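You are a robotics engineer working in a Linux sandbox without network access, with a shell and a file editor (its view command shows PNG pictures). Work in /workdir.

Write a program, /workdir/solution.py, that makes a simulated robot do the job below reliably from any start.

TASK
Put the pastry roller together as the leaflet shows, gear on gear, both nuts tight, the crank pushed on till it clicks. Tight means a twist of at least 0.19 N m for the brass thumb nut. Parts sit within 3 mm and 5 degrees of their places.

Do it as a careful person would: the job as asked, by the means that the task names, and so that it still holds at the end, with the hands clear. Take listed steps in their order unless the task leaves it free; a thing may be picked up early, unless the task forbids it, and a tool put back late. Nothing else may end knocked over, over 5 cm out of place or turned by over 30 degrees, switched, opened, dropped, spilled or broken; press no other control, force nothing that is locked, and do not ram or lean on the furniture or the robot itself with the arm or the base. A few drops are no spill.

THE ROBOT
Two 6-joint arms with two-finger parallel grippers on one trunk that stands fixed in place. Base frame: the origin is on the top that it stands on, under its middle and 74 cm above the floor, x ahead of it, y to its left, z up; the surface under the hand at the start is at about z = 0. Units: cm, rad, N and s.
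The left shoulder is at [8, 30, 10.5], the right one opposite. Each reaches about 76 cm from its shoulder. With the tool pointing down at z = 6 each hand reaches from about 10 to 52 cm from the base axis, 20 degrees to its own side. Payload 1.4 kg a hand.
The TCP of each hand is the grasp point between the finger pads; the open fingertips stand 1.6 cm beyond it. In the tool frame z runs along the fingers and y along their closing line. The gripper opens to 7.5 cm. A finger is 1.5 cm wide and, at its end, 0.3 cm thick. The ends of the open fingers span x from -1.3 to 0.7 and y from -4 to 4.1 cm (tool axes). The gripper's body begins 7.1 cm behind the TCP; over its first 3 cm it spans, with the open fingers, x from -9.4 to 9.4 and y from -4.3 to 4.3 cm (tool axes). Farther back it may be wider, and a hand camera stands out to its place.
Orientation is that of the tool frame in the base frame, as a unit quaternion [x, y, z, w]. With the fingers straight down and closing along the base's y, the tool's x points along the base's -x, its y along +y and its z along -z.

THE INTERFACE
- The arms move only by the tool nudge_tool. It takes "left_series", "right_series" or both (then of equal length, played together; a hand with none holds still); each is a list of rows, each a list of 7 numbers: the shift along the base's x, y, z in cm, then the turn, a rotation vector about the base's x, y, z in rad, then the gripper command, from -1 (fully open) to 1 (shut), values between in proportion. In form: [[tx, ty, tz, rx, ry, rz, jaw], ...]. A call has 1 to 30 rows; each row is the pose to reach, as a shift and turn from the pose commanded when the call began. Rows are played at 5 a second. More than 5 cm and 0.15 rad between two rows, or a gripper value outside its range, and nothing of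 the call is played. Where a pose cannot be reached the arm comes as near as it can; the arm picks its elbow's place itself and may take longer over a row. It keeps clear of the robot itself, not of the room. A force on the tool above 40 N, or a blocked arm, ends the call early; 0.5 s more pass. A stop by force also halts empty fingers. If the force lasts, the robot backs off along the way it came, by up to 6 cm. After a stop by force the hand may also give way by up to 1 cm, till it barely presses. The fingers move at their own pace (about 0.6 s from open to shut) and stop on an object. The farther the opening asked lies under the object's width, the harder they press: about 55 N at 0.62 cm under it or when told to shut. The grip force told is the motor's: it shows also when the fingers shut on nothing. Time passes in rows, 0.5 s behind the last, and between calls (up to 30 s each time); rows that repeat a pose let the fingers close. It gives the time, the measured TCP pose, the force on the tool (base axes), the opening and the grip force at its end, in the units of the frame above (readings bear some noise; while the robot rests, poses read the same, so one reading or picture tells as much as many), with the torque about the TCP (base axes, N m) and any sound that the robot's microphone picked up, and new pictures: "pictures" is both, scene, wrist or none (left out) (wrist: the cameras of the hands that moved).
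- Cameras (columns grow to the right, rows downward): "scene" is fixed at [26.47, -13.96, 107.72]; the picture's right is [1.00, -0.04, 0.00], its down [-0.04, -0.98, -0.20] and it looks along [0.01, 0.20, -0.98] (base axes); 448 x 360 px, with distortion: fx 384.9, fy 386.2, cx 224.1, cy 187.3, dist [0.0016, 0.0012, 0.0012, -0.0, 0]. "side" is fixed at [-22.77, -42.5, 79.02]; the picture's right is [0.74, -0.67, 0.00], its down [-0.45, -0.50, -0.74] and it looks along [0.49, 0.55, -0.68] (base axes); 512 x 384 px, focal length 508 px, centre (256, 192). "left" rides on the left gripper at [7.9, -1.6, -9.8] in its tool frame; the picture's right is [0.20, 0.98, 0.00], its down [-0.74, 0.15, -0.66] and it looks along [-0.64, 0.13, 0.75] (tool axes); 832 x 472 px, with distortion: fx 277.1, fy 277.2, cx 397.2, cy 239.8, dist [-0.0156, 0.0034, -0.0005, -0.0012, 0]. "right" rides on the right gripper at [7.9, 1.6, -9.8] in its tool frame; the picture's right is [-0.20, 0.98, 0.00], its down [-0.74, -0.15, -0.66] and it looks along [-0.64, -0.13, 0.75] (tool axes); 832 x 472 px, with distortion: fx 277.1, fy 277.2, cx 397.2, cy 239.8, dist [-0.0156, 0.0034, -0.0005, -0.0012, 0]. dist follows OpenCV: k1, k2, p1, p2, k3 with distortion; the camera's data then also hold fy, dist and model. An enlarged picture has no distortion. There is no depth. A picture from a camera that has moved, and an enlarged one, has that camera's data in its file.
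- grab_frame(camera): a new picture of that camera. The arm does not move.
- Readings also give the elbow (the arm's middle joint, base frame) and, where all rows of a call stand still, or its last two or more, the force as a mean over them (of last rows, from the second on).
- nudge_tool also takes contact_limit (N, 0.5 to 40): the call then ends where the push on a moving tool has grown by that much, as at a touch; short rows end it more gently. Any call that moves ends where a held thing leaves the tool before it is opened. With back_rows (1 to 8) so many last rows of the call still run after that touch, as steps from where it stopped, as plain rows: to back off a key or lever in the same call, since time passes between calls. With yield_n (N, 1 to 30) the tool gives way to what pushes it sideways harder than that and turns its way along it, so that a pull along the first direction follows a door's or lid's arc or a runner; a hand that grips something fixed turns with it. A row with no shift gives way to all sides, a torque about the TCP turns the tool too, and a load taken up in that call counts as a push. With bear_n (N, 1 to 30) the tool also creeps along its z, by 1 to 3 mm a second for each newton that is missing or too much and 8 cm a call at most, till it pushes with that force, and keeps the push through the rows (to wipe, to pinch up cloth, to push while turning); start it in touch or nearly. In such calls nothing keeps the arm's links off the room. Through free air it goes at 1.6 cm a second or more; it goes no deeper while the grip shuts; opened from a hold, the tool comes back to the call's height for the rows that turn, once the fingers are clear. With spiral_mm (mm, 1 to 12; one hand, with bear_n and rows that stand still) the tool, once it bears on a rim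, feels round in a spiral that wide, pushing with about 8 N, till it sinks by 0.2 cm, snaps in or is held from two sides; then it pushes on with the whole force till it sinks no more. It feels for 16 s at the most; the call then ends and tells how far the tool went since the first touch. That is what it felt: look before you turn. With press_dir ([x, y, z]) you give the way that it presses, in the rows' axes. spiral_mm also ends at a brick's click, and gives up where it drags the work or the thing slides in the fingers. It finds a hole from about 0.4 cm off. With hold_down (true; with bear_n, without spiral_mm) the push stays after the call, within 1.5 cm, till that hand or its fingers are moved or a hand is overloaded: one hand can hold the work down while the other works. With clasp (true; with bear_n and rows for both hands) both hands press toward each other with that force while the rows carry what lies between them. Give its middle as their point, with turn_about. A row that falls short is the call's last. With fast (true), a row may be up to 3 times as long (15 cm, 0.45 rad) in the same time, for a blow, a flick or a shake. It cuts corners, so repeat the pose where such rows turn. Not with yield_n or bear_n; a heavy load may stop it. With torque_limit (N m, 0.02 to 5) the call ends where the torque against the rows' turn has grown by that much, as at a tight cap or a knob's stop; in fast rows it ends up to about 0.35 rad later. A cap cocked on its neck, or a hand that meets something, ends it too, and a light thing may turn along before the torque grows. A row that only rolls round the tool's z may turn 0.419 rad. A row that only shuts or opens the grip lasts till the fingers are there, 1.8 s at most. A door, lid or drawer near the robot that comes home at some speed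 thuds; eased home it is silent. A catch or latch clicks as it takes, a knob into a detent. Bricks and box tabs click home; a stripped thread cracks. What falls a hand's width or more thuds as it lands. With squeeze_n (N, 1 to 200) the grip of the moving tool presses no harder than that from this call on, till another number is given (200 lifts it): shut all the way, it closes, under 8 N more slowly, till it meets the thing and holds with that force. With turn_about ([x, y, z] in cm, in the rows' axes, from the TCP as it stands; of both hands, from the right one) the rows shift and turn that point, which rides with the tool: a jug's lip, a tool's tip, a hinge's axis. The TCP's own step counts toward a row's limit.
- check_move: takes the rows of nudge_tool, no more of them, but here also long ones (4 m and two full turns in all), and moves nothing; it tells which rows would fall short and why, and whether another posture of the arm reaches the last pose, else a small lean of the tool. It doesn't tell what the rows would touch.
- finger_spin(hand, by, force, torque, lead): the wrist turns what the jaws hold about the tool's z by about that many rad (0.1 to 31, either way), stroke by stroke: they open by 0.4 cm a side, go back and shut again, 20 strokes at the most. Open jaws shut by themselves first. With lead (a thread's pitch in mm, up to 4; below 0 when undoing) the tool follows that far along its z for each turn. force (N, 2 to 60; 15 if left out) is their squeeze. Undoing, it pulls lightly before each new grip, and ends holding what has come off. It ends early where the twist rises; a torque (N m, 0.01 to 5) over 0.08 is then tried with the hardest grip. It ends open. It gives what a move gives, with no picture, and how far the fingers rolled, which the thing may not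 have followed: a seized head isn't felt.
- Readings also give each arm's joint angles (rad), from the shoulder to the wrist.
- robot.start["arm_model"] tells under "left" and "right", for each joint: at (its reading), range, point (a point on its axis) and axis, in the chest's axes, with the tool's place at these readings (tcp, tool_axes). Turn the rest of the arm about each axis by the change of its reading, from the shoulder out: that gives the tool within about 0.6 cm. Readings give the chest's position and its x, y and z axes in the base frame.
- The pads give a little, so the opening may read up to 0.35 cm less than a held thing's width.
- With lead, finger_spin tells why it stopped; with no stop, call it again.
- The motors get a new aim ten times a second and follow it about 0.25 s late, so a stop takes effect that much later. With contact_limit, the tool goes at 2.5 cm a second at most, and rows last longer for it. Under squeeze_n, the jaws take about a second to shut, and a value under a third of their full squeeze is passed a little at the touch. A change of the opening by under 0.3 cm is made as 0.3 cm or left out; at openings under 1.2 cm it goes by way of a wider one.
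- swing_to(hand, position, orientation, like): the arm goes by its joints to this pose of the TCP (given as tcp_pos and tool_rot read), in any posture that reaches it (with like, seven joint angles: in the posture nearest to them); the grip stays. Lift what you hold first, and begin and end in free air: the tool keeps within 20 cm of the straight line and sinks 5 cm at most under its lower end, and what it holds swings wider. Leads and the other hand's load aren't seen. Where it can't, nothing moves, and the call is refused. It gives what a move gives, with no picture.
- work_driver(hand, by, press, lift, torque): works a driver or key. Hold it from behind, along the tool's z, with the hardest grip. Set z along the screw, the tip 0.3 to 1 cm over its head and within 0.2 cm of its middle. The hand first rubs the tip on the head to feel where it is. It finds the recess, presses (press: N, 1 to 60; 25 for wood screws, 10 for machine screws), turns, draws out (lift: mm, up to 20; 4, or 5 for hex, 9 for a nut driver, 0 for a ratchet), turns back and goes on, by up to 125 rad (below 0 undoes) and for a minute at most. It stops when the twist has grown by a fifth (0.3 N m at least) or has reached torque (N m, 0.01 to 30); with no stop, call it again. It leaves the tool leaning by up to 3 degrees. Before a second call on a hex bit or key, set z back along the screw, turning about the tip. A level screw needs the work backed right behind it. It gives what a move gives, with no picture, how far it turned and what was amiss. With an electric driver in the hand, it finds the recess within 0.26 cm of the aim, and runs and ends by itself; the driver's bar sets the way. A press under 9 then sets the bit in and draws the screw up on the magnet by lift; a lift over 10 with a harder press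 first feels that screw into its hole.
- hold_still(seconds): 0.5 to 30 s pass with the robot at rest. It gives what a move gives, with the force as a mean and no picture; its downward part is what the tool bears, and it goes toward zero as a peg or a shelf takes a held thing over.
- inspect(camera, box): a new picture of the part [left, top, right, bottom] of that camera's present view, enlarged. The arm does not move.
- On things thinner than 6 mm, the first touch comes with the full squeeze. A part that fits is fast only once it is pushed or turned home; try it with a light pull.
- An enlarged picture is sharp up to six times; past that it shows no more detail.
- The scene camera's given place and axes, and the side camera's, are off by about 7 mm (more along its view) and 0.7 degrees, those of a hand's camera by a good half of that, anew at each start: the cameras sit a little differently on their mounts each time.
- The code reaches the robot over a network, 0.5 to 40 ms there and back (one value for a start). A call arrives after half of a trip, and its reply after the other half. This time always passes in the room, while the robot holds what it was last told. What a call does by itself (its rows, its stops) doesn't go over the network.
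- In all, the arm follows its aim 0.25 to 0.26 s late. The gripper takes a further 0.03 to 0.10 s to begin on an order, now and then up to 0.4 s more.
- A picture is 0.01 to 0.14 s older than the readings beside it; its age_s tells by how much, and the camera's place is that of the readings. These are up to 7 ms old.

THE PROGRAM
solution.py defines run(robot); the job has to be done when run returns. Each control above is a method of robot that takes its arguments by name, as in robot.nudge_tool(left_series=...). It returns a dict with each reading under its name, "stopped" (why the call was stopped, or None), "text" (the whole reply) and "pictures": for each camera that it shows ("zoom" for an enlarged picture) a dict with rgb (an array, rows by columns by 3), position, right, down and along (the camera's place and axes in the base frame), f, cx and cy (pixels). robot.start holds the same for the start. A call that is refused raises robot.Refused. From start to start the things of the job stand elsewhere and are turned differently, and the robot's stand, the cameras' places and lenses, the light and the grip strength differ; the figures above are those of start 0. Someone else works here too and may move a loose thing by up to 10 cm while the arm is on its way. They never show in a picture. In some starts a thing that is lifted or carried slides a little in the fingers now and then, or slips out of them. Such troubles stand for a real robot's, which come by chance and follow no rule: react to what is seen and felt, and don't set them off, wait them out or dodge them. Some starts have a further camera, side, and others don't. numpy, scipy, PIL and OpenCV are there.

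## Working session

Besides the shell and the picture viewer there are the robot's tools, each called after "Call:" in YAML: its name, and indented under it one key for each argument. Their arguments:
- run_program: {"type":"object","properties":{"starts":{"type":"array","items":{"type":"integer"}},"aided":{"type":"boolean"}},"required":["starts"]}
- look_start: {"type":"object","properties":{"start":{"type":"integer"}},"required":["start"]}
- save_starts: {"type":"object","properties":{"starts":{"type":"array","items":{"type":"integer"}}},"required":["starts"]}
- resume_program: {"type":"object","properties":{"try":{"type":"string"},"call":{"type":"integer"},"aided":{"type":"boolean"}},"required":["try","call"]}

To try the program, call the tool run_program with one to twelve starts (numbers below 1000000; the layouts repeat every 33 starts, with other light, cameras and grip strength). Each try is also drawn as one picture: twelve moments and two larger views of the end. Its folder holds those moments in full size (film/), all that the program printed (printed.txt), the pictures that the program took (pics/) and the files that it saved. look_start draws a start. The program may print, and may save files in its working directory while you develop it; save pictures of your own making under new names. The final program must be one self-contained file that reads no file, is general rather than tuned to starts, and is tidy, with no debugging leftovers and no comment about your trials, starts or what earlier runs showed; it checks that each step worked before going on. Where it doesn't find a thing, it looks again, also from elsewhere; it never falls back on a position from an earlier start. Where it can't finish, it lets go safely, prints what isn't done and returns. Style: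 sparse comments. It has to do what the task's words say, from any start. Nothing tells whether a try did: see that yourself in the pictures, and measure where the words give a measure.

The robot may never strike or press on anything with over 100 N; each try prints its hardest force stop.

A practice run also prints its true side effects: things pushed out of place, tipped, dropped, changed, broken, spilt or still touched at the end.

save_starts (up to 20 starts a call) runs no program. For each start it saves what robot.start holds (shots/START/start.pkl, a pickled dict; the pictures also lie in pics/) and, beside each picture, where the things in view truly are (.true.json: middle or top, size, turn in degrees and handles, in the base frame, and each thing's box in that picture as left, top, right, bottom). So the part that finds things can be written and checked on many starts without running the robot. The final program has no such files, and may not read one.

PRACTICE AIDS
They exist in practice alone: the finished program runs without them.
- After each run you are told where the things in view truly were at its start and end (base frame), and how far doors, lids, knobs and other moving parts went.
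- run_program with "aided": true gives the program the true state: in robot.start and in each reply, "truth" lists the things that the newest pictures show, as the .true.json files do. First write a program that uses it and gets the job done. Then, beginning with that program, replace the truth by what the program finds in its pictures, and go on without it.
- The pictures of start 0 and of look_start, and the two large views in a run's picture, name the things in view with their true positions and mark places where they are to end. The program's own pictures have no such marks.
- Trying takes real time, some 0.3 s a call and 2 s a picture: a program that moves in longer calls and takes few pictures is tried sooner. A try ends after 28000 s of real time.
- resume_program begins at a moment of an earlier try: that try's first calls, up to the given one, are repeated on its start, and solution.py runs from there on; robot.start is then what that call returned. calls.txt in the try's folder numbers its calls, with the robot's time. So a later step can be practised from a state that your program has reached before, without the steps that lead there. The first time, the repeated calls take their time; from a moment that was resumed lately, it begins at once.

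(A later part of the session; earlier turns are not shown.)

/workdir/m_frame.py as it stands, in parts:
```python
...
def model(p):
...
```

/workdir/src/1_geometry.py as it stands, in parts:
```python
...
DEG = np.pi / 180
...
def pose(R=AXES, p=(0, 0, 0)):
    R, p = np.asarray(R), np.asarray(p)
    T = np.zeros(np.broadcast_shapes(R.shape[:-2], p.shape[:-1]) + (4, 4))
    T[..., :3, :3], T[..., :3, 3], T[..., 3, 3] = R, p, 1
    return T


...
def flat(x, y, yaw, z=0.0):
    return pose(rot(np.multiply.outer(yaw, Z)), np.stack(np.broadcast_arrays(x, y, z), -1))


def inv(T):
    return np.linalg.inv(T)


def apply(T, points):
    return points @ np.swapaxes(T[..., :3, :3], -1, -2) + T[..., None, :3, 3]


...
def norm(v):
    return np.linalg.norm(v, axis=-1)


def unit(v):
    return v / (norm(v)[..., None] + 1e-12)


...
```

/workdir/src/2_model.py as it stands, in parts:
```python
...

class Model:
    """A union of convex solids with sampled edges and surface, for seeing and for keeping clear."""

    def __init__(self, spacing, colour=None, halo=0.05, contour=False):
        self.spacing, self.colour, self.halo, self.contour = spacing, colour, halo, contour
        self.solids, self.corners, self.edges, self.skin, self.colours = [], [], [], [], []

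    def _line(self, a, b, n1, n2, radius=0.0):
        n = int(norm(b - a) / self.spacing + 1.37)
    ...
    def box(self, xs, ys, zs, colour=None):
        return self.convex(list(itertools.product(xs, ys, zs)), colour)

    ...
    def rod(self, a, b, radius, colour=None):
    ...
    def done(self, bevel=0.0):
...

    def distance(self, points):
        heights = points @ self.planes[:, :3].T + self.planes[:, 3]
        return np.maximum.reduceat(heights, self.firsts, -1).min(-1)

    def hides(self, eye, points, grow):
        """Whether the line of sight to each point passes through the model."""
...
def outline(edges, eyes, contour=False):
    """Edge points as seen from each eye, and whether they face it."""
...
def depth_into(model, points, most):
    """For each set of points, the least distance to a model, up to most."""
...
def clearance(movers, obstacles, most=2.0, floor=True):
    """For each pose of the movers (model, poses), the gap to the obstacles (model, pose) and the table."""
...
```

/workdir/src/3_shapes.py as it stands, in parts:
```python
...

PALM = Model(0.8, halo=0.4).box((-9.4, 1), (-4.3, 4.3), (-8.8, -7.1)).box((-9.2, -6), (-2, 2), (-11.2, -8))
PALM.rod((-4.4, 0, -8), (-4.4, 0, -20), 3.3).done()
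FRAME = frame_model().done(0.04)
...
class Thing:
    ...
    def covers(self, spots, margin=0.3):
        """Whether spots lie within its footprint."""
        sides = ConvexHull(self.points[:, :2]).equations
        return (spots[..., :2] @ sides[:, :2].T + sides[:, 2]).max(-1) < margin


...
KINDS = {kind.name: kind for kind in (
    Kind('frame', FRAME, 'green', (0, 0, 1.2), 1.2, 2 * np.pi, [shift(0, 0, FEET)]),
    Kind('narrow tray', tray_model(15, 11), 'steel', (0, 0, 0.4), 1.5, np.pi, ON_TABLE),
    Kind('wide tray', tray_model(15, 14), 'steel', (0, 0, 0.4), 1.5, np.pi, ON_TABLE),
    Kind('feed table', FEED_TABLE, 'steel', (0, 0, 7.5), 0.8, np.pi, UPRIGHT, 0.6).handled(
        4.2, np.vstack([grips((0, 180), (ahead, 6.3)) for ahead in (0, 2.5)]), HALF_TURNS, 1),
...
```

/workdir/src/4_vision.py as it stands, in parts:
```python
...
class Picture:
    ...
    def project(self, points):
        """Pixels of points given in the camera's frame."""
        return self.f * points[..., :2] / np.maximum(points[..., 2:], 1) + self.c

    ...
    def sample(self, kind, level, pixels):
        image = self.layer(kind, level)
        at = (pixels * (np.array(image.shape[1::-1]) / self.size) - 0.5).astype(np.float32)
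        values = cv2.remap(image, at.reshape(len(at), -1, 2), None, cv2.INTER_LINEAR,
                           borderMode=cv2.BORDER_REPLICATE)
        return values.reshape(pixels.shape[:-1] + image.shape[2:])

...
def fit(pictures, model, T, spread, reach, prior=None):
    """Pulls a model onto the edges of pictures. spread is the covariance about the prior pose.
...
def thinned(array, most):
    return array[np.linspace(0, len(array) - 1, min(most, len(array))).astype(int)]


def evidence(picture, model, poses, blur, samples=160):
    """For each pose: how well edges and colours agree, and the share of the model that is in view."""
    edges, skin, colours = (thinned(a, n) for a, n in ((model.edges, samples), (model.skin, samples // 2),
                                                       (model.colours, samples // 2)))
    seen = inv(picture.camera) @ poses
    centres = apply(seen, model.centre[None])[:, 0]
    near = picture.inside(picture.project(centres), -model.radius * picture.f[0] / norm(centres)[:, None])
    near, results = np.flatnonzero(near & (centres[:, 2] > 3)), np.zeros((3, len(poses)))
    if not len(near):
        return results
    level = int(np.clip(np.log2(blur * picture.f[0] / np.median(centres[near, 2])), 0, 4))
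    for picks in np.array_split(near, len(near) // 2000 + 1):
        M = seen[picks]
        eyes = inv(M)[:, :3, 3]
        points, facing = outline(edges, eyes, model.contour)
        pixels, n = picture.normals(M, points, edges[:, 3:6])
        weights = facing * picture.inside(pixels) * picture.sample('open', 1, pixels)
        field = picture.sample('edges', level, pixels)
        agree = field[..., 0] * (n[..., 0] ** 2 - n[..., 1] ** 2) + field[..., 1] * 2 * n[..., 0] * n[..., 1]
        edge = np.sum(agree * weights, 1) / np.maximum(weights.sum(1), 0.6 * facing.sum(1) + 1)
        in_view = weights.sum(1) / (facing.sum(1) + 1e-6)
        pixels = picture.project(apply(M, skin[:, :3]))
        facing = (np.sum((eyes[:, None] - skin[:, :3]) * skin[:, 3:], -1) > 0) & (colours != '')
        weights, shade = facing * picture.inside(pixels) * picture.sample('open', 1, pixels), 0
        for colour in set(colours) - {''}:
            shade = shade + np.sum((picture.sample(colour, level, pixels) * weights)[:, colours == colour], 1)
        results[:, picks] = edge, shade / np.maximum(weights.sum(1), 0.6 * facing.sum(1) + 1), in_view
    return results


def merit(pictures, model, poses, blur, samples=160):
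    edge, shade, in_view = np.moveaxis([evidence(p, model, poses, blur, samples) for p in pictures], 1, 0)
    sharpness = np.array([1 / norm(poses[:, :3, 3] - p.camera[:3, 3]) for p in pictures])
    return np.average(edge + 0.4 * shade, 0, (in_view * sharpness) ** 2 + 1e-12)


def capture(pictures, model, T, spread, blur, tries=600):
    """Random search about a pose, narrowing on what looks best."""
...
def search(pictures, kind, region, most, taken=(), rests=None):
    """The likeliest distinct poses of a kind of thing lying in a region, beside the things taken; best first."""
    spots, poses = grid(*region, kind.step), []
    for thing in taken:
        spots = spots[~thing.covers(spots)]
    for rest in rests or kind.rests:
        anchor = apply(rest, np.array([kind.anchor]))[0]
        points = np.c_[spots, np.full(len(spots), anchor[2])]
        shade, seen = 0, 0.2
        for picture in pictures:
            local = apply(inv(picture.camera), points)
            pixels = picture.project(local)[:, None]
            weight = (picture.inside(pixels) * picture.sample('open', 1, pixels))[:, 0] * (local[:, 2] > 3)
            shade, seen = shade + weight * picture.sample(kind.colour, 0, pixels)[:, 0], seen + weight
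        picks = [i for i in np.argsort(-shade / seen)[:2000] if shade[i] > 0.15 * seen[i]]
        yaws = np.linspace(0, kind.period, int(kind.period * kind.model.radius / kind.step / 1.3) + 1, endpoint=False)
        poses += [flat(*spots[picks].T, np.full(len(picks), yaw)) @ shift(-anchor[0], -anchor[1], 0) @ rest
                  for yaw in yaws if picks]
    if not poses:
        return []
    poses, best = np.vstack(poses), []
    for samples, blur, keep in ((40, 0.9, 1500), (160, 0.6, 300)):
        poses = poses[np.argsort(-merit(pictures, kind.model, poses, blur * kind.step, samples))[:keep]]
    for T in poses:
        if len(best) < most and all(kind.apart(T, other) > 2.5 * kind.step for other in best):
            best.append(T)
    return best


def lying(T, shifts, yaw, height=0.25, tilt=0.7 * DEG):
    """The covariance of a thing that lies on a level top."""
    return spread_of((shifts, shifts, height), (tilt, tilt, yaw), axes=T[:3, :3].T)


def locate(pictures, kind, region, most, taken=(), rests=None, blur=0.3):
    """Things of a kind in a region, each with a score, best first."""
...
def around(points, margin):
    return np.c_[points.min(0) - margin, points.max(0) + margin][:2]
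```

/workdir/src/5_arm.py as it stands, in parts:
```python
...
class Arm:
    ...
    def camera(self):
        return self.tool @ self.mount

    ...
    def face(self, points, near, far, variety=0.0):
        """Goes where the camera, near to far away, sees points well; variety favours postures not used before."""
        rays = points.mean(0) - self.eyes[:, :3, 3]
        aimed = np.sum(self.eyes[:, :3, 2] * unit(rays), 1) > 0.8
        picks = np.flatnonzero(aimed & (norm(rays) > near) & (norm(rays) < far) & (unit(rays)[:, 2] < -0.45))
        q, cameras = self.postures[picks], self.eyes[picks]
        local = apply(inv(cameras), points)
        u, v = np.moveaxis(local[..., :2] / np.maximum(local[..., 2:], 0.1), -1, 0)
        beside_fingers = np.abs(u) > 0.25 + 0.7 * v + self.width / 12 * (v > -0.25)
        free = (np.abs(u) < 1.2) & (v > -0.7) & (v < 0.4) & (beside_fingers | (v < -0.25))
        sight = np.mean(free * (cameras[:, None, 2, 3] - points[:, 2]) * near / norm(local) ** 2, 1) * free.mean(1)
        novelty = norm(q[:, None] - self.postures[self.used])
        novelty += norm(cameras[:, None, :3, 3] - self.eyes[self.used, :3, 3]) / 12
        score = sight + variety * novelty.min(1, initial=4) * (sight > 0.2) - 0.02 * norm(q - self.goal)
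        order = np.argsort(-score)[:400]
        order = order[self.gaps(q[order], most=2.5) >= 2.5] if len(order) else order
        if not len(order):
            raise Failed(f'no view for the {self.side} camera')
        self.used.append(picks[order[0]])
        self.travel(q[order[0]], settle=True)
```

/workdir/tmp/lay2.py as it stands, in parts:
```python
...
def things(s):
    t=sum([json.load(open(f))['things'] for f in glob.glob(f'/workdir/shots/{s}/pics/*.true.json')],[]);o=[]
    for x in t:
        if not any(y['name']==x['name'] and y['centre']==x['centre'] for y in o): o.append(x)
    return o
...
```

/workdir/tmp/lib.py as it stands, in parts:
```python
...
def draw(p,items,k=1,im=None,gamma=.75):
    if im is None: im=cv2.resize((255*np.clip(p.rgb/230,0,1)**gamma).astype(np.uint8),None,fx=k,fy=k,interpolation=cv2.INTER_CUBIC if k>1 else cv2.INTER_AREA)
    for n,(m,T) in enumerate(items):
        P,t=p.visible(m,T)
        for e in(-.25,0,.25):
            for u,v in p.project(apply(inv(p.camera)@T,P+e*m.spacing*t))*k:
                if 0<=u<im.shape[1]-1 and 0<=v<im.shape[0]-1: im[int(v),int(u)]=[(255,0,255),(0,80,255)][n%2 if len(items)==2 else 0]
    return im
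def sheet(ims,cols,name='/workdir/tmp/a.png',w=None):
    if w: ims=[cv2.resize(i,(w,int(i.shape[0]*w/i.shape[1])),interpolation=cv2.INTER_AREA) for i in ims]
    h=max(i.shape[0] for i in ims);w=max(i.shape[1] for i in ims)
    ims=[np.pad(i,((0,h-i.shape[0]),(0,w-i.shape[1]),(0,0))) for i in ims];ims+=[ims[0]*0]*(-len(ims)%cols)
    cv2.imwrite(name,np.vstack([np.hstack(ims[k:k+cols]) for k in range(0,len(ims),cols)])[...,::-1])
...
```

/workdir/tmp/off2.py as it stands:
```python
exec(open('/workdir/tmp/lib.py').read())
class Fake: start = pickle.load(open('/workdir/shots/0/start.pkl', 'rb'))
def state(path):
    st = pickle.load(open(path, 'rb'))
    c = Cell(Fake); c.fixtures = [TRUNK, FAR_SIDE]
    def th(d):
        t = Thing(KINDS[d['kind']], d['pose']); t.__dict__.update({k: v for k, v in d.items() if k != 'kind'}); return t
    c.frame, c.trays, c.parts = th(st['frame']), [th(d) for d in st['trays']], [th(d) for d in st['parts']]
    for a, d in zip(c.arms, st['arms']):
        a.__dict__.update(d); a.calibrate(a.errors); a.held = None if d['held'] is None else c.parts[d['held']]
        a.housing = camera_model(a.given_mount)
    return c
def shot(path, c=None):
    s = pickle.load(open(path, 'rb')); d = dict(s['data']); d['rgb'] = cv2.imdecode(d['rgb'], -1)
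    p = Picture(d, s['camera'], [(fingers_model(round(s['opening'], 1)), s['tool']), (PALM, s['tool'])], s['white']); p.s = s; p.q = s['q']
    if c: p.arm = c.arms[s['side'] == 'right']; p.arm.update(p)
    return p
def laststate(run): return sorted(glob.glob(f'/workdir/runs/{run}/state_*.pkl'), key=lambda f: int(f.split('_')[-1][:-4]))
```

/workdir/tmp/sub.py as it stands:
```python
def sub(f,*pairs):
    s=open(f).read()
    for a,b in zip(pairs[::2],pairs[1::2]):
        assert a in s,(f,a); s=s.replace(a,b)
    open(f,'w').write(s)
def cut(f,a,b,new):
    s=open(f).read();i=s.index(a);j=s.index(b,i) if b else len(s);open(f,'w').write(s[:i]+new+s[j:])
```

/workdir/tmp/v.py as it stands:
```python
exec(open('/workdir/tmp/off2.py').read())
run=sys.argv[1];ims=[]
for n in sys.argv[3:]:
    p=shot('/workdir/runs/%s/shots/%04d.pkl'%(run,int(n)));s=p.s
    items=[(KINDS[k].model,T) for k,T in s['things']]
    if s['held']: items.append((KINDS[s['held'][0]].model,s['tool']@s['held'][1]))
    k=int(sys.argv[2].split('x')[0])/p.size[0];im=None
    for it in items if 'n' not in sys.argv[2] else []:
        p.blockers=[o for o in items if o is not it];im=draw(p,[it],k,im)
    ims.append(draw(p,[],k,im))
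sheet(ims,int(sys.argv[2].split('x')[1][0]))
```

```bash
cd /workdir && grep -av "ALL\|    learn" runs/027_start5/printed.txt | cut -c1-190 | sed -n 1,32p; echo;  grep -av "ALL" runs/027_start22/printed.txt | cut -c1-190 | sed -n '/SEAT 0/,/Mishap/p'
```

```text
[68 224s 211] found nut [38.46  1.83  1.27] 0.9313785768068771
[68 224s 211] found nut [44.94  1.51  1.27] 0.8973576693665198
[68 224s 212] found cap [42.33  8.37  0.8 ] 1.03520455798445
[68 224s 213] found cap [42.61 14.2   0.71] 0.9919984657668045
[68 224s 214] found pressure block [24.42  2.01  1.05] 0.905084335764299
[68 224s 215] found pressure block [31.25  1.71  1.09] 0.8701964010761076
[68 224s 216] found spacer [31.56  8.12  2.22] 0.8373396381018178
[68 224s 217] found spacer [24.72  8.42  2.16] 0.7825197582671707
[68 224s 218] found bearing [25.02 14.84  1.12] 0.6693524269017675
[68 224s 219] found bearing [31.85 14.55  1.14] 0.6352152091186497
[74 252s 246] found short roller [ 32.4  -50.75   2.16] 0.9317689283436572
[74 252s 247] found short roller [ 25.38 -51.16   2.15] 0.9064908806365893
[74 252s 248] found crank [ 42.61 -58.91   1.51] 0.7618243206398132
[74 252s 250] found feed table [ 23.07 -52.17   4.33] 0.8595683659575114
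[74 252s 250] survey [7, 7] [ 28.93 -20.24] -37.8
[74 252s 250] saved survey
[74 252s 250] route [7, 7, 7] [ 26.53 -22.49] -55.78157686023488
[75 261s 256] frame grip right 4 3 [8.3 2.  9.6] [-1.  0. -0.]
[77 267s 261] see_frame 0.6540377358816338 [ 0.07  0.03 -0.05  0.01 -0.    0.  ]
[79 274s 267] down [-0.11 -0.04  0.04]
[90 290s 291] see_frame 0.5877895597564743 [ 0.08  0.   -0.02  0.01 -0.   -0.01]
[90 290s 291] frame [ 27.53 -23.25] -55.788235795391884
[90 290s 291] saved SEAT 0
[90 290s 291] FETCH feed table right [ 0.17 -0.    7.28] [-0.17  0.   -0.98] [  0.   0. 180.] False
[92 293s 294] confirm feed table 0.18 0.73 [ 1.1   0.39 -0.24  0.01 -0.    0.05]
Mishap: the feed table is not where it was.
[93 293s 294] saved mishap
[98 303s 303] see_frame 0.5710709088641338 [ 0.16  0.    0.06  0.   -0.01 -0.01]
[103 316s 315] confirm long roller 0.42 0.82 [-0.14  0.12  0.21  0.    0.01  0.01]
[103 316s 315] confirm short roller 0.34 0.77 [-0.13  0.19  0.13  0.    0.    0.01]
[107 328s 326] confirm long roller 0.42 0.93 [-0.1  -0.14 -0.31 -0.    0.   -0.01]
[107 328s 326] confirm short roller 0.27 0.83 [-0.01 -0.33 -0.16 -0.    0.01 -0.02]

[113 341s 343] saved SEAT 0
[113 341s 343] FETCH feed table right [ 2.67 -0.    7.28] [-0.17  0.   -0.98] [  0.   0. 180.] False
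[117 352s 353] confirm feed table 0.7 0.88 [-0.02 -0.01  0.17 -0.01  0.02  0.  ]
[118 357s 357]     learn [-0.15 -0.04 -0.27] [-2.34 -6.78 -0.91 -3.88  2.55 -2.48] [0. 0. 0. 0. 0. 0.]
[119 360s 360]     learn [ 0.07  0.02 -0.11] [ 0.24 -4.74  2.3   1.12 -0.04  0.79] [-1.87 -5.42 -0.73 -3.1   2.04 -1.98]
[120 362s 362] gripped 4.16 [ 0.07 -0.   -0.1 ]
[121 362s 363] see_held 0.15 0.41 [-0.07  0.    0.06 -0.03  1.69 -0.14]
[121 362s 363] see_held 0.5 0.49 [ 0.41 -0.03  0.63 -0.57 -5.32  0.02]
[124 373s 378]     learn [-0.19 -0.21 -0.43] [-1.44 -4.76 -8.47 -2.52  1.48 -2.62] [0. 0. 0. 0. 0. 0.]
[125 373s 379] see_held 0.09666666666666666 0.43 [ 0.02 -0.06  0.03 -0.42  0.04  0.06]
[125 373s 379] see_held 0.5 0.58 [-0.42  0.1  -0.36  1.09  4.66 -0.31]
[125 373s 379] see_frame 0.54 [ 0.19 -0.01 -0.   -0.12 -0.23  0.05]
[125 373s 379] lowest [2. 2. 2. 2. 2. 2. 2. 2. 2. 2.] 0.36782595419509945
[126 377s 385]     learn [-0.15  0.1   0.02] [-4.83 -0.35  1.55 -1.45  1.7  -0.62] [-1.15 -3.81 -6.78 -2.02  1.18 -2.09]
[127 377s 386] see_held 0.043333333333333335 0.61 [-0.01  0.05 -0.02  0.38 -0.05 -0.06]
[127 377s 387] see_held 0.5 0.55 [-0.01 -0.02 -0.02 -0.17 -0.04 -0.1 ]
[127 377s 387] see_frame 0.55 [-0.09 -0.01 -0.07 -0.03  0.22 -0.06]
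[128 381s 392]     learn [ 0.09 -0.    0.05] [ 3.12 -0.65  3.04 -0.88 -3.14 -0.12] [-5.01 -4.09 -5.54 -3.18  2.54 -2.59]
[129 384s 397]     learn [ 0.11 -0.04  0.07] [ 0.99 -1.01  4.43 -2.91  3.05  2.88] [-2.52 -4.61 -3.11 -3.88  0.04 -2.68]
[130 387s 401]     learn [ 0.06 -0.04 -0.12] [ 1.56  0.01 -4.75  4.41  0.71 -1.28] [-2.02 -5.12 -0.9  -5.33  1.56 -1.24]
[130 387s 401] before [-0.01 -0.09  1.21]
[131 389s 404] after [ 0.02 -0.01  0.33]
[131 389s 404] lowest [2. 2. 2. 2. 2. 2. 2. 2. 2. 2.] 0.36610528808775955
[132 390s 406] seated 0.0 [0.08 0.02 0.02] [3.5, 5.2, 2.0]
[135 394s 410] gauge feed table 0.6 [ 0.1   0.02 -0.03 -0.13 -0.15  0.05] [-0.01 -0.13 -0.03]
[135 394s 410] saved SEAT 1
[135 394s 410] FETCH bearing left [0.   0.92 2.08] [-0.   -0.17 -0.98] [0. 0. 0.] False
[138 402s 419] confirm bearing 0.69 0.68 [-0.13 -0.16  0.08 -0.01 -0.   -0.01]
[139 407s 423]     learn [-0.13  0.09 -0.01] [-4.44 -1.12  0.97 -3.39 -1.49  1.14] [0. 0. 0. 0. 0. 0.]
[140 410s 426]     learn [ 0.04  0.05 -0.  ] [-1.78 -0.54  0.45  1.88  1.18  0.15] [-3.56 -0.9   0.77 -2.71 -1.19  0.92]
[141 412s 428] gripped 2.65 [ 0.07 -0.   -0.  ]
[142 412s 429] see_held 0.15 0.61 [-0.04  0.07  0.08  0.79  0.09  0.01]
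[142 412s 429] see_held 0.5 0.63 [-0.04  0.08  0.09  0.86  0.16 -0.  ]
[145 423s 445]     learn [-0.02  0.18 -0.13] [-3.91 -0.72 -4.69 -3.18  2.63  1.19] [0. 0. 0. 0. 0. 0.]
[146 423s 446] see_held 0.09666666666666666 0.78 [ 0.02 -0.03 -0.01 -0.04 -0.28  0.13]
[146 423s 446] see_held 0.5 0.78 [ 0.03  0.39 -0.69 39.87 -0.2   0.35]
[146 423s 446] see_frame 0.52 [-0.09 -0.02  0.04  0.26  0.25  0.13]
[146 423s 446] lowest [-0.48 -0.29 -0.09  0.1   0.3   0.45  0.59  0.79  0.88  0.88] 0.4736962213715392
[147 427s 452]     learn [ 0.02 -0.05 -0.22] [ 2.22 -6.89 -0.8   2.02 -2.51 -2.45] [-3.13 -0.57 -3.76 -2.55  2.1   0.95]
[148 427s 453] see_held 0.043333333333333335 0.73 [-0.    0.03  0.01 -0.06  0.11  0.25]
[148 427s 453] see_held 0.5 0.73 [-0.    0.04  0.02 -0.04  0.14  0.22]
[148 427s 453] see_frame 0.5 [-0.01 -0.12 -0.07 -0.14 -0.13 -0.06]
[149 431s 458]     learn [-0.07 -0.02 -0.04] [ 1.54 -1.65  0.53 -1.36  1.48 -1.51] [-1.36 -6.09 -4.39 -0.93  0.1  -1.  ]
[150 434s 462]     learn [0.02 0.01 0.02] [-1.18  1.65 -1.32  1.43  0.22  1.84] [-0.12 -7.41 -3.97 -2.02  1.28 -2.21]
[150 434s 462] before [ 0.02 -0.01  7.32]
[151 436s 465] after [-0.03  0.15  6.31]
[151 436s 465] lowest [-0.5  -0.31 -0.11  0.09  0.28  0.42  0.57  0.77  0.88  0.88] 0.47610673216011334
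[152 439s 470] seated 0.8 [-0.12  0.1   1.39] [2.9, -5.9, 8.8]
[153 442s 475] seated 0.8 [-0.02  0.05  1.41] [2.1, -3.7, 5.9]
[154 445s 480] seated 0.8 [-0.03  0.09  1.36] [1.6, -0.5, 8.9]
[155 448s 486] seated 0.8 [-0.13  0.17  1.33] [1.5, -1.7, 10.9]
Mishap: the bearing stuck on its way in.
```

```bash
cd /workdir && ls runs/027_start22/shots runs/027_start22/film | tr '\n' ' '; grep -a "FETCH\|seated\|lowest\|Mishap" runs/027_start22/printed.txt | cut -c1-150 | tail -n +12 | head -60; python tmp/v.py 027_start22 620x2 146 148 142 135
```

```text
runs/027_start22/film: 00_0s.png 01_40s.png 02_83s.png 03_112s.png 04_177s.png 05_269s.png 06_377s.png 07_501s.png 08_669s.png 09_756s.png 10_850s.png 11_984s.png  runs/027_start22/shots: 0006.pkl 0008.pkl 0010.pkl 0013.pkl 0016.pkl 0018.pkl 0020.pkl 0023.pkl 0027.pkl 0029.pkl 0032.pkl 0034.pkl 0036.pkl 0040.pkl 0043.pkl 0046.pkl 0049.pkl 0052.pkl 0056.pkl 0058.pkl 0062.pkl 0064.pkl 0068.pkl 0080.pkl 0084.pkl 0094.pkl 0098.pkl 0113.pkl 0117.pkl 0121.pkl 0125.pkl 0127.pkl 0135.pkl 0138.pkl 0142.pkl 0146.pkl 0148.pkl 0161.pkl 0164.pkl 0169.pkl 0172.pkl 0176.pkl 0178.pkl 0191.pkl 0194.pkl 0198.pkl 0202.pkl 0207.pkl 0210.pkl 0214.pkl 0216.pkl 0231.pkl 0234.pkl 0239.pkl 0243.pkl 0247.pkl 0249.pkl 0264.pkl 0267.pkl 0272.pkl 0277.pkl 0281.pkl 0283.pkl 0298.pkl 0301.pkl 0306.pkl 0310.pkl 0314.pkl 0316.pkl 0327.pkl 0329.pkl 0340.pkl 0342.pkl 0353.pkl 0356.pkl Mishap: the bearing stuck on its way in.
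[167 478s 534] FETCH bearing left [0.   0.92 2.08] [-0.   -0.17 -0.98] [0. 0. 0.] False
[176 496s 557] lowest [-0.35 -0.16  0.04  0.24  0.34  0.54  0.74  0.86  0.86  0.85] 0.4617705114900912
[180 506s 570] lowest [-0.38 -0.18  0.02  0.22  0.33  0.53  0.73  0.85  0.84  0.84] 0.45796460198028055
[181 509s 573] seated 0.6000000000000001 [-0.07  0.01  1.1 ] [1.3, -2.7, 7.9]
[182 512s 577] seated 0.6000000000000001 [-0.06 -0.01  1.12] [1.2, -3.2, 4.5]
[183 515s 582] seated 0.6000000000000001 [-0.07  0.03  1.07] [2.9, -2.4, 9.2]
[184 518s 586] seated 0.6000000000000001 [-0.05  0.05  1.02] [0.0, 1.9, 11.0]
Mishap: the bearing stuck on its way in.
[205 583s 673] FETCH bearing left [0.   0.92 2.08] [-0.   -0.17 -0.98] [0. 0. 0.] False
[214 602s 699] lowest [-0.23 -0.2  -0.17 -0.02  0.18  0.32  0.52  0.72  0.87  0.87] 0.44957114497795625
[220 619s 723] lowest [-0.2  -0.16 -0.13 -0.04  0.16  0.3   0.5   0.7   0.87  0.87] 0.4539071512977566
[221 622s 727] seated 0.8 [-0.13  0.16  1.51] [2.2, -2.9, 7.7]
[222 625s 732] seated 0.8 [-0.11  0.13  1.54] [0.2, 0.2, 4.0]
[223 628s 736] seated 0.8 [-0.12  0.14  1.51] [2.8, -4.1, 10.2]
[224 631s 740] seated 0.8 [-0.13  0.18  1.47] [2.3, -2.9, 14.3]
Mishap: the bearing stuck on its way in.
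[237 663s 783] FETCH bearing left [0.   0.92 2.08] [-0.   -0.17 -0.98] [0. 0. 0.] False
[247 685s 815] lowest [-0.48 -0.44 -0.24 -0.05  0.15  0.35  0.45  0.64  0.84  0.87] 0.46541369805623956
[253 702s 836] lowest [-0.48 -0.44 -0.26 -0.06  0.14  0.33  0.43  0.63  0.83  0.88] 0.4706306156503748
[254 705s 839] seated 1.0 [-0.11  0.03  1.41] [2.5, -3.8, 7.9]
[255 708s 844] seated 1.0 [-0.08  0.01  1.44] [0.1, -0.2, 4.7]
[256 711s 849] seated 1.0 [-0.09  0.05  1.41] [2.1, -1.8, 9.5]
[257 714s 854] seated 1.0 [-0.01  0.02  1.36] [2.6, -5.3, 15.1]
Mishap: the bearing stuck on its way in.
[270 750s 899] FETCH bearing left [0.   0.92 2.08] [-0.   -0.17 -0.98] [0. 0. 0.] False
[281 774s 926] lowest [-0.32 -0.27 -0.07  0.13  0.32  0.44  0.64  0.84  0.88  0.88] 0.4633227253149552
[287 791s 945] lowest [-0.29 -0.25 -0.08  0.12  0.28  0.44  0.64  0.84  0.88  0.88] 0.45843549781569815
[288 794s 948] seated 0.8 [-0.1  -0.02  1.2 ] [2.0, -3.2, 8.5]
[289 797s 953] seated 0.8 [-0.06 -0.06  1.22] [2.2, -1.7, 5.0]
[290 800s 957] seated 0.8 [-0.04 -0.04  1.18] [1.0, -4.0, 11.0]
[291 804s 961] seated 0.8 [-0.09 -0.    1.15] [1.3, -0.1, 14.0]
Mishap: the bearing stuck on its way in.
[304 840s 1006] FETCH bearing left [0.   0.92 2.08] [-0.   -0.17 -0.98] [0. 0. 0.] False
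[314 861s 1029] lowest [-0.56 -0.36 -0.17  0.03  0.23  0.42  0.5   0.7   0.87  0.87] 0.47085696458389137
[327 894s 1069] lowest [-0.52 -0.38 -0.18  0.01  0.21  0.41  0.5   0.7   0.87  0.87] 0.4733418928065687
[340 926s 1112] lowest [-0.51 -0.36 -0.16  0.03  0.23  0.43  0.52  0.72  0.86  0.86] 0.4645620620456701
Mishap: the bearing did not go in.
```

View /workdir/tmp/a.png

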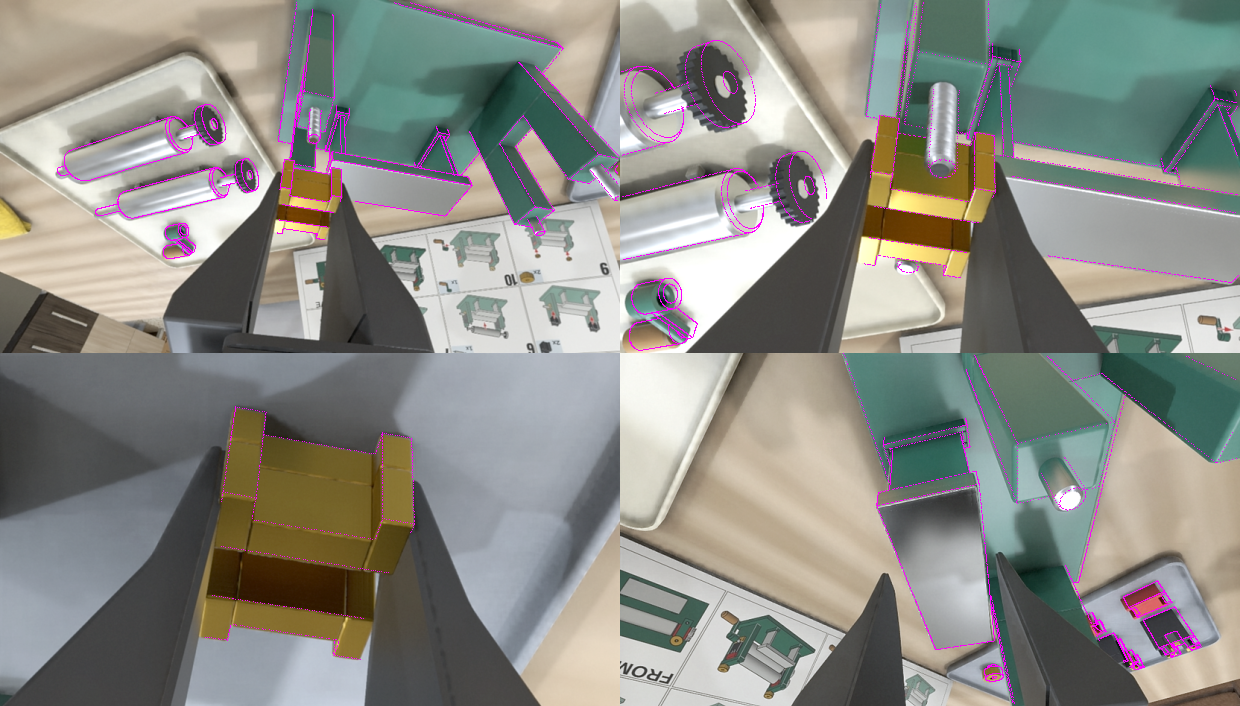

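View /workdir/runs/027_start22/film.png

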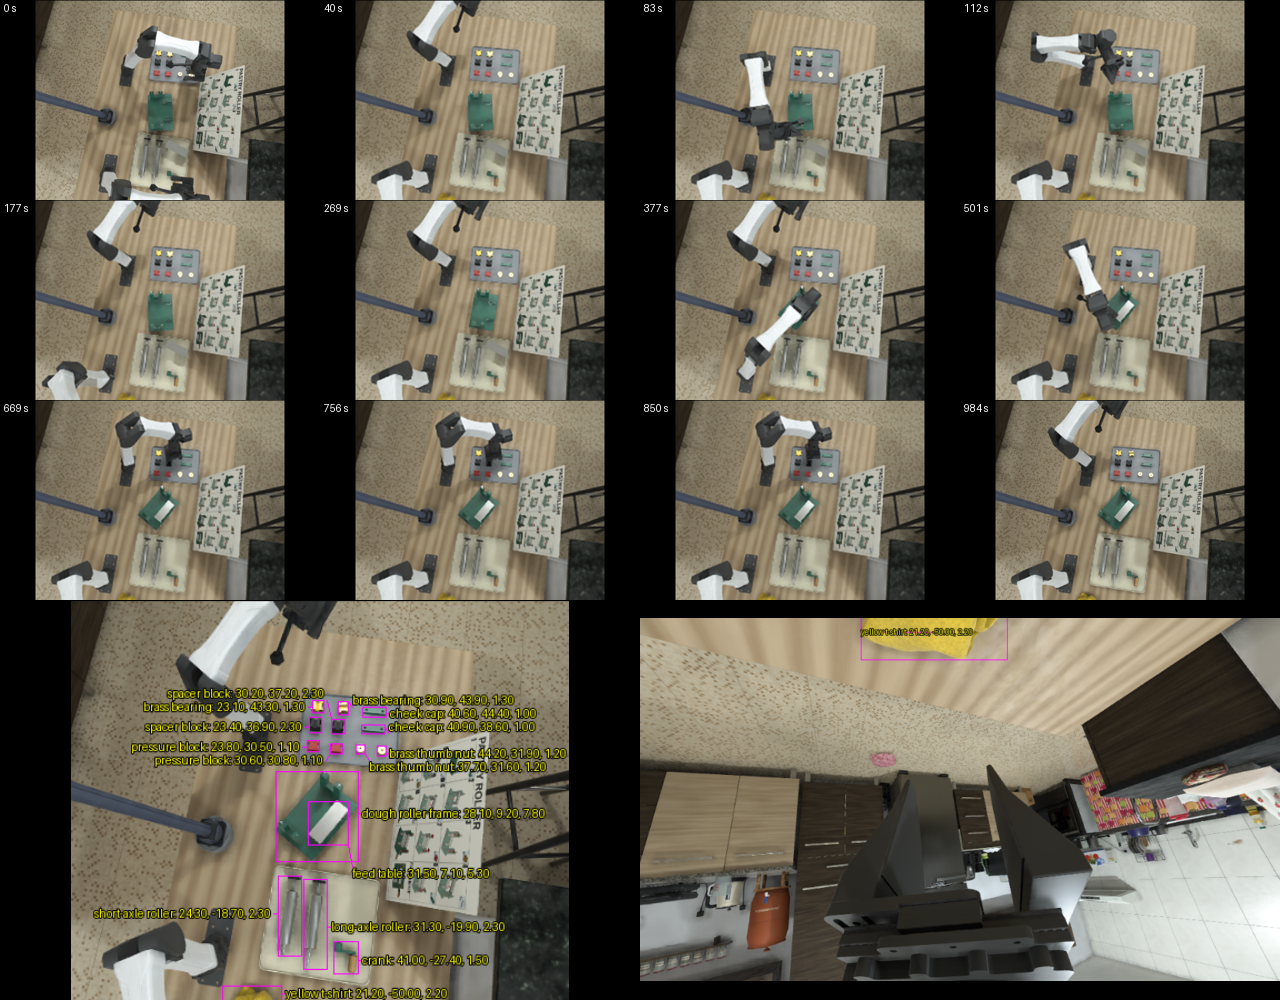

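```bash
cd /workdir && ls runs/027_start5/shots runs/027_start1/shots | tr '\n' ' '; cat > tmp/t8.py <<'E'
exec(open('/workdir/tmp/off2.py').read())
ims=[]
for run,st,ns in (('027_start5',74,(72,74)),('027_start1',66,(64,66))):
    c=state(f'runs/{run}/state_{st}.pkl')
    for n in ns:
        p=shot(f'runs/{run}/shots/%04d.pkl'%n,c)
        ims.append(draw(p,[(q.model,q.pose) for q in c.parts if q.kind.name=='feed table'],760/p.size[0]))
sheet(ims,2)
E
python tmp/t8.py
```

```text
runs/027_start1/shots: 0006.pkl 0008.pkl 0010.pkl 0013.pkl 0016.pkl 0018.pkl 0020.pkl 0023.pkl 0027.pkl 0030.pkl 0033.pkl 0036.pkl 0038.pkl 0042.pkl 0045.pkl 0047.pkl 0050.pkl 0052.pkl 0055.pkl 0058.pkl 0060.pkl 0064.pkl 0066.pkl 0070.pkl 0129.pkl 0132.pkl 0140.pkl 0145.pkl 0148.pkl 0150.pkl 0155.pkl 0163.pkl 0166.pkl 0172.pkl 0183.pkl 0186.pkl 0188.pkl 0190.pkl 0194.pkl 0203.pkl 0206.pkl 0213.pkl 0219.pkl 0223.pkl 0226.pkl 0228.pkl 0232.pkl 0235.pkl  runs/027_start5/shots: 0006.pkl 0008.pkl 0010.pkl 0013.pkl 0016.pkl 0018.pkl 0020.pkl 0023.pkl 0027.pkl 0030.pkl 0033.pkl 0036.pkl 0038.pkl 0041.pkl 0044.pkl 0049.pkl 0053.pkl 0056.pkl 0059.pkl 0062.pkl 0066.pkl 0068.pkl 0072.pkl 0074.pkl 0077.pkl 0090.pkl 0092.pkl 0098.pkl 0101.pkl 0103.pkl 0105.pkl 0107.pkl 0109.pkl 0116.pkl 0119.pkl 0121.pkl 0123.pkl 0129.pkl 0132.pkl 0134.pkl 0136.pkl 0143.pkl 0145.pkl 0148.pkl 0151.pkl 0162.pkl 0165.pkl 0167.pkl 0169.pkl 
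```

View /workdir/tmp/a.png

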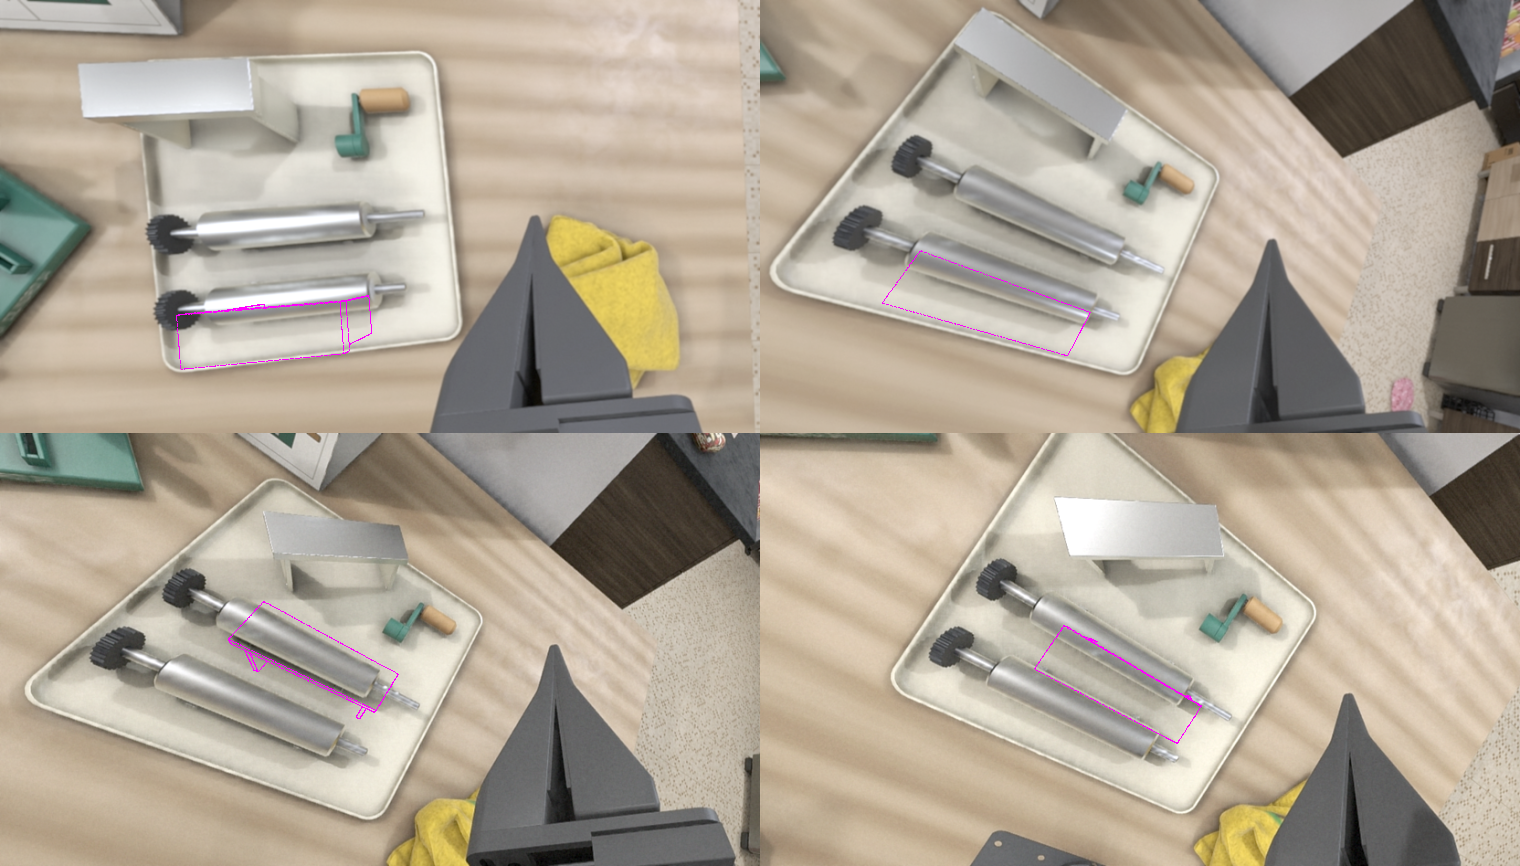

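```bash
cd /workdir && cat > tmp/t8.py <<'E'
exec(open('/workdir/tmp/off2.py').read())
K=KINDS['feed table']
for run,st,ns,tr in (('027_start5',74,(72,74),(42.6,-45.7,-86)),('027_start1',66,(64,66),(41.5,-18.1,-48))):
    c=state(f'runs/{run}/state_{st}.pkl'); c.parts=[q for q in c.parts if q.kind is not K]
    P=[shot(f'runs/{run}/shots/%04d.pkl'%n,c) for n in ns]
    T=flat(tr[0],tr[1],tr[2]*DEG,.4); sp=lying(T,.8,.1,.15,.005)
    T,_,f=fit(P,K.model,capture(P,K.model,T,sp,.6,200),sp,.3)
    print('true',T[:3,3],f,[merit(P,K.model,T[None],b,n)[0].round(2) for b,n in ((.72,40),(.48,160),(.3,300))],[evidence(p,K.model,T[None],.3,300)[:,0] for p in P])
    region=around(c.trays[1].points,0);print(region)
    for p in P:
        px=p.project(apply(inv(p.camera)@T,np.array([[0,0,7.5]])))[:,None]; print(p.sample('steel',0,px),p.sample('rgb',0,px))
    for t in locate(P,K,region,8,[c.frame]+c.parts):
        print(t.pose[:3,3],round(t.score,2),round(fit(P,K.model,t.pose,sp,.2)[2],2),clearance([(K.model,t.pose[None])],c.things(c.trays),2,False))
E
OMP_NUM_THREADS=1 python tmp/t8.py
```

```text
true [ 42.628 -45.854   0.274] 0.35929065681985406 [np.float64(0.81), np.float64(0.86), np.float64(0.85)] [array([0.543, 0.927, 1.   ]), array([0.404, 0.982, 1.   ])]
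[[ 18.103  49.695]
 [-65.908 -36.189]]
[[1.]] [[[179.079 181.469 183.945]]]
[[1.]] [[[134.349 134.489 134.723]]]
[ 23.092 -52.225   0.577] 0.86 0.13 [-1.346]
[ 42.629 -45.855   0.276] 0.86 0.37 [2.]
[ 27.472 -51.732   0.381] 0.82 0.17 [-1.614]
[ 27.459 -51.722   0.379] 0.82 0.18 [-1.595]
[ 27.457 -51.729   0.386] 0.82 0.17 [-1.598]
[ 27.544 -52.535   0.582] 0.8 0.18 [-1.548]
[ 23.262 -52.136   0.597] 0.79 0.22 [-1.362]
[ 29.735 -51.778   0.266] 0.79 0.12 [-1.502]
true [ 41.754 -18.211  -0.141] 0.3008547089234838 [np.float64(0.53), np.float64(0.61), np.float64(0.69)] [array([0.305, 1.   , 1.   ]), array([0.281, 0.999, 1.   ])]
[[ 17.889  48.024]
 [-35.496  -7.354]]
[[1.]] [[[132.891 132.28  130.64 ]]]
[[1.]] [[[177.707 176.299 172.716]]]
[ 29.257 -23.431   0.944] 0.72 0.26 [-1.512]
[ 29.365 -23.757   0.959] 0.69 0.23 [-1.6]
[ 38.845 -21.525   0.431] 0.66 0.13 [0.578]
[ 25.899 -22.443   0.337] 0.63 0.13 [-1.581]
[ 27.778 -17.938   0.498] 0.62 0.13 [-1.541]
[ 37.144 -19.941   0.232] 0.61 0.12 [-0.127]
[ 34.863 -20.021   0.431] 0.57 0.12 [-0.865]
[ 34.828 -20.024   0.381] 0.56 0.12 [-0.873]
```

```bash
cd /workdir && cat > tmp/e1.py <<'E'
exec(open('/workdir/tmp/sub.py').read())
sub('src/2_model.py',"""    def distance(self, points):""",'''    @functools.cached_property
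    def exposed(self):
        """From each of the BEARINGS, which edge points and which skin points the model itself leaves in sight."""
        eyes = self.centre + (10 + 2 * self.radius) * BEARINGS
        return (np.array([~self.hides(eye, outline(self.edges, eye)[0], -0.03 - self.bevel) for eye in eyes]),
                np.array([~self.hides(eye, self.skin[:, :3], -0.03) for eye in eyes]))

    def distance(self, points):''',
"""class Model:""","""DIRECTIONS = unit(np.array([p for p in itertools.product(np.linspace(-1, 1, 6), repeat=3) if np.abs(p).max() == 1]))


class Model:""","BEARINGS","DIRECTIONS")
f='src/4_vision.py'
sub(f,"""    edges, skin, colours = (thinned(a, n) for a, n in ((model.edges, samples), (model.skin, samples // 2),
                                                       (model.colours, samples // 2)))
""","""    edges, open_edges = (thinned(a, samples) for a in (model.edges, model.exposed[0].T))
    skin, colours, open_skin = (thinned(a, samples // 2) for a in (model.skin, model.colours, model.exposed[1].T))
""","""        points, facing = outline(edges, eyes, model.contour)
""","""        direction = ((eyes - model.centre) @ DIRECTIONS.T).argmax(1)
        points, facing = outline(edges, eyes, model.contour)
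        facing &= open_edges.T[direction]
""","""        facing = (np.sum((eyes[:, None] - skin[:, :3]) * skin[:, 3:], -1) > 0) & (colours != '')
""","""        facing = open_skin.T[direction] & (colours != '')
""","""    poses, best = np.vstack(poses), []
""","""    poses, best = np.vstack(poses), []
    for thing in taken:
        poses = poses[thing.covers(apply(poses, thinned(kind.model.points, 16)), -0.3).sum(1) < 2]
""","for samples, blur, keep in ((40, 0.9, 1500)","for samples, blur, keep in ((60, 0.9, 1500)")
sub('src/3_shapes.py',"box((-9.4, 1), (-4.3, 4.3), (-8.8, -7.1))","box((-9.4, 1), (-4.3, 4.3), (-8.8, -7.1))",
"PALM.rod((-4.4, 0, -8), (-4.4, 0, -20), 3.3).done()","PALM.rod((-4.4, 0, -8), (-4.4, 0, -20), 3.3).box((-9.4, 1), (-4.3, 4.3), (-7.2, -6.25)).done()")
sub('src/5_arm.py',"""        order = np.argsort(-score)[:400]""","""        score -= 0.3 * (variety > 0) * (norm(cameras[:, :3, 3] - self.camera[:3, 3]) < 13)
        order = np.argsort(-score)[:400]""")
E
python tmp/e1.py; time OMP_NUM_THREADS=1 python tmp/t8.py; grep -a "seated\|FETCH" runs/018_start0/printed.txt
```

```text
true [ 42.642 -45.855   0.278] 0.35608484114061484 [np.float64(0.83), np.float64(0.9), np.float64(0.9)] [array([0.58 , 0.905, 1.   ]), array([0.479, 0.972, 1.   ])]
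[[ 18.103  49.695]
 [-65.908 -36.189]]
[[1.]] [[[178.824 181.107 183.616]]]
[[1.]] [[[134.887 135.06  135.176]]]
[ 23.073 -52.188   0.599] 0.92 0.13 [-1.333]
[ 42.623 -45.858   0.283] 0.91 0.37 [2.]
[ 27.469 -51.677   0.317] 0.91 0.17 [-1.66]
[ 22.522 -54.29    0.444] 0.84 0.14 [-1.357]
[ 22.422 -53.622   0.313] 0.84 0.16 [-1.36]
[ 22.491 -54.054   0.252] 0.8 0.16 [-1.35]
[ 21.893 -54.4     0.453] 0.79 0.19 [-0.252]
[ 23.253 -57.163   0.547] 0.77 0.16 [-1.369]
true [ 41.82  -18.101  -0.22 ] 0.36394160972497946 [np.float64(0.61), np.float64(0.7), np.float64(0.8)] [array([0.363, 0.997, 1.   ]), array([0.443, 1.   , 1.   ])]
[[ 17.889  48.024]
 [-35.496  -7.354]]
[[1.]] [[[132.516 132.466 130.693]]]
[[1.]] [[[179.076 176.666 173.92 ]]]
[ 41.738 -18.207  -0.129] 0.78 0.3 [2.]
[ 25.501 -23.442   0.384] 0.74 0.14 [-1.408]
[ 26.259 -17.962   0.273] 0.72 0.08 [-1.653]
[ 26.219 -17.925   0.415] 0.72 0.09 [-1.732]
[ 36.835 -19.772   0.328] 0.67 0.1 [-0.674]
[ 36.826 -19.807   0.368] 0.67 0.1 [-0.687]
[ 38.839 -21.433   0.365] 0.65 0.12 [0.558]
[ 21.532 -21.272   0.329] 0.6 0.12 [-1.585]
[306 782s] seated [-0.05 -0.14  0.88 -0.44  0.05 -0.05] [-1.6, 3.0, -0.1]
[334 861s] seated [-0.05 -0.06  1.16 -0.16  0.1   0.11] [0.8, -0.2, 1.0]
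real	0m5.113s
user	0m4.735s
sys	0m0.420s
```

```bash
cd /workdir && cat > tmp/e1.py <<'E'
exec(open('/workdir/tmp/sub.py').read())
f='src/4_vision.py'
sub(f,"""        poses = poses[thing.covers(apply(poses, thinned(kind.model.points, 16)), -0.3).sum(1) < 2]
""","""        near = np.flatnonzero(norm(poses[:, :3, 3] - thing.centre) < thing.model.radius + 2 * kind.model.radius)
        inside = depth_into(kind.model, apply(inv(poses[near]), thinned(thing.points, 60)), 0) < -0.15
        poses = np.delete(poses, near[inside], 0)
""")
E
python tmp/e1.py; time OMP_NUM_THREADS=1 python tmp/t8.py | grep -v "^\[\["
```

```text
true [ 42.642 -45.855   0.278] 0.35608484114061484 [np.float64(0.83), np.float64(0.9), np.float64(0.9)] [array([0.58 , 0.905, 1.   ]), array([0.479, 0.972, 1.   ])]
 [-65.908 -36.189]]
[ 23.085 -52.109   0.522] 0.95 0.13 [-1.339]
[ 23.062 -52.127   0.567] 0.92 0.13 [-1.335]
[ 42.623 -45.858   0.283] 0.91 0.37 [2.]
[ 27.503 -51.732   0.387] 0.91 0.18 [-1.62]
[ 22.869 -51.899   0.489] 0.91 0.14 [-1.328]
[ 27.522 -51.736   0.395] 0.9 0.18 [-1.636]
[ 29.774 -52.048   0.602] 0.83 0.14 [-1.411]
[ 31.673 -51.308   0.174] 0.81 0.12 [-1.513]
true [ 41.82  -18.101  -0.22 ] 0.36394160972497946 [np.float64(0.61), np.float64(0.7), np.float64(0.8)] [array([0.363, 0.997, 1.   ]), array([0.443, 1.   , 1.   ])]
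 [-35.496  -7.354]]
[ 29.288 -22.639   0.907] 0.79 0.23 [-1.512]
[ 29.291 -22.637   0.955] 0.78 0.23 [-1.554]
[ 29.599 -17.503   0.59 ] 0.75 0.15 [-1.452]
[ 29.311 -17.445   0.408] 0.75 0.2 [-1.489]
[ 25.492 -23.425   0.404] 0.74 0.15 [-1.391]
[ 29.403 -17.496   0.64 ] 0.73 0.18 [-1.451]
[ 26.26  -17.929   0.277] 0.72 0.09 [-1.636]
[ 27.703 -21.234   0.38 ] 0.69 0.1 [-1.616]
real	0m4.746s
user	0m4.520s
sys	0m0.284s
```

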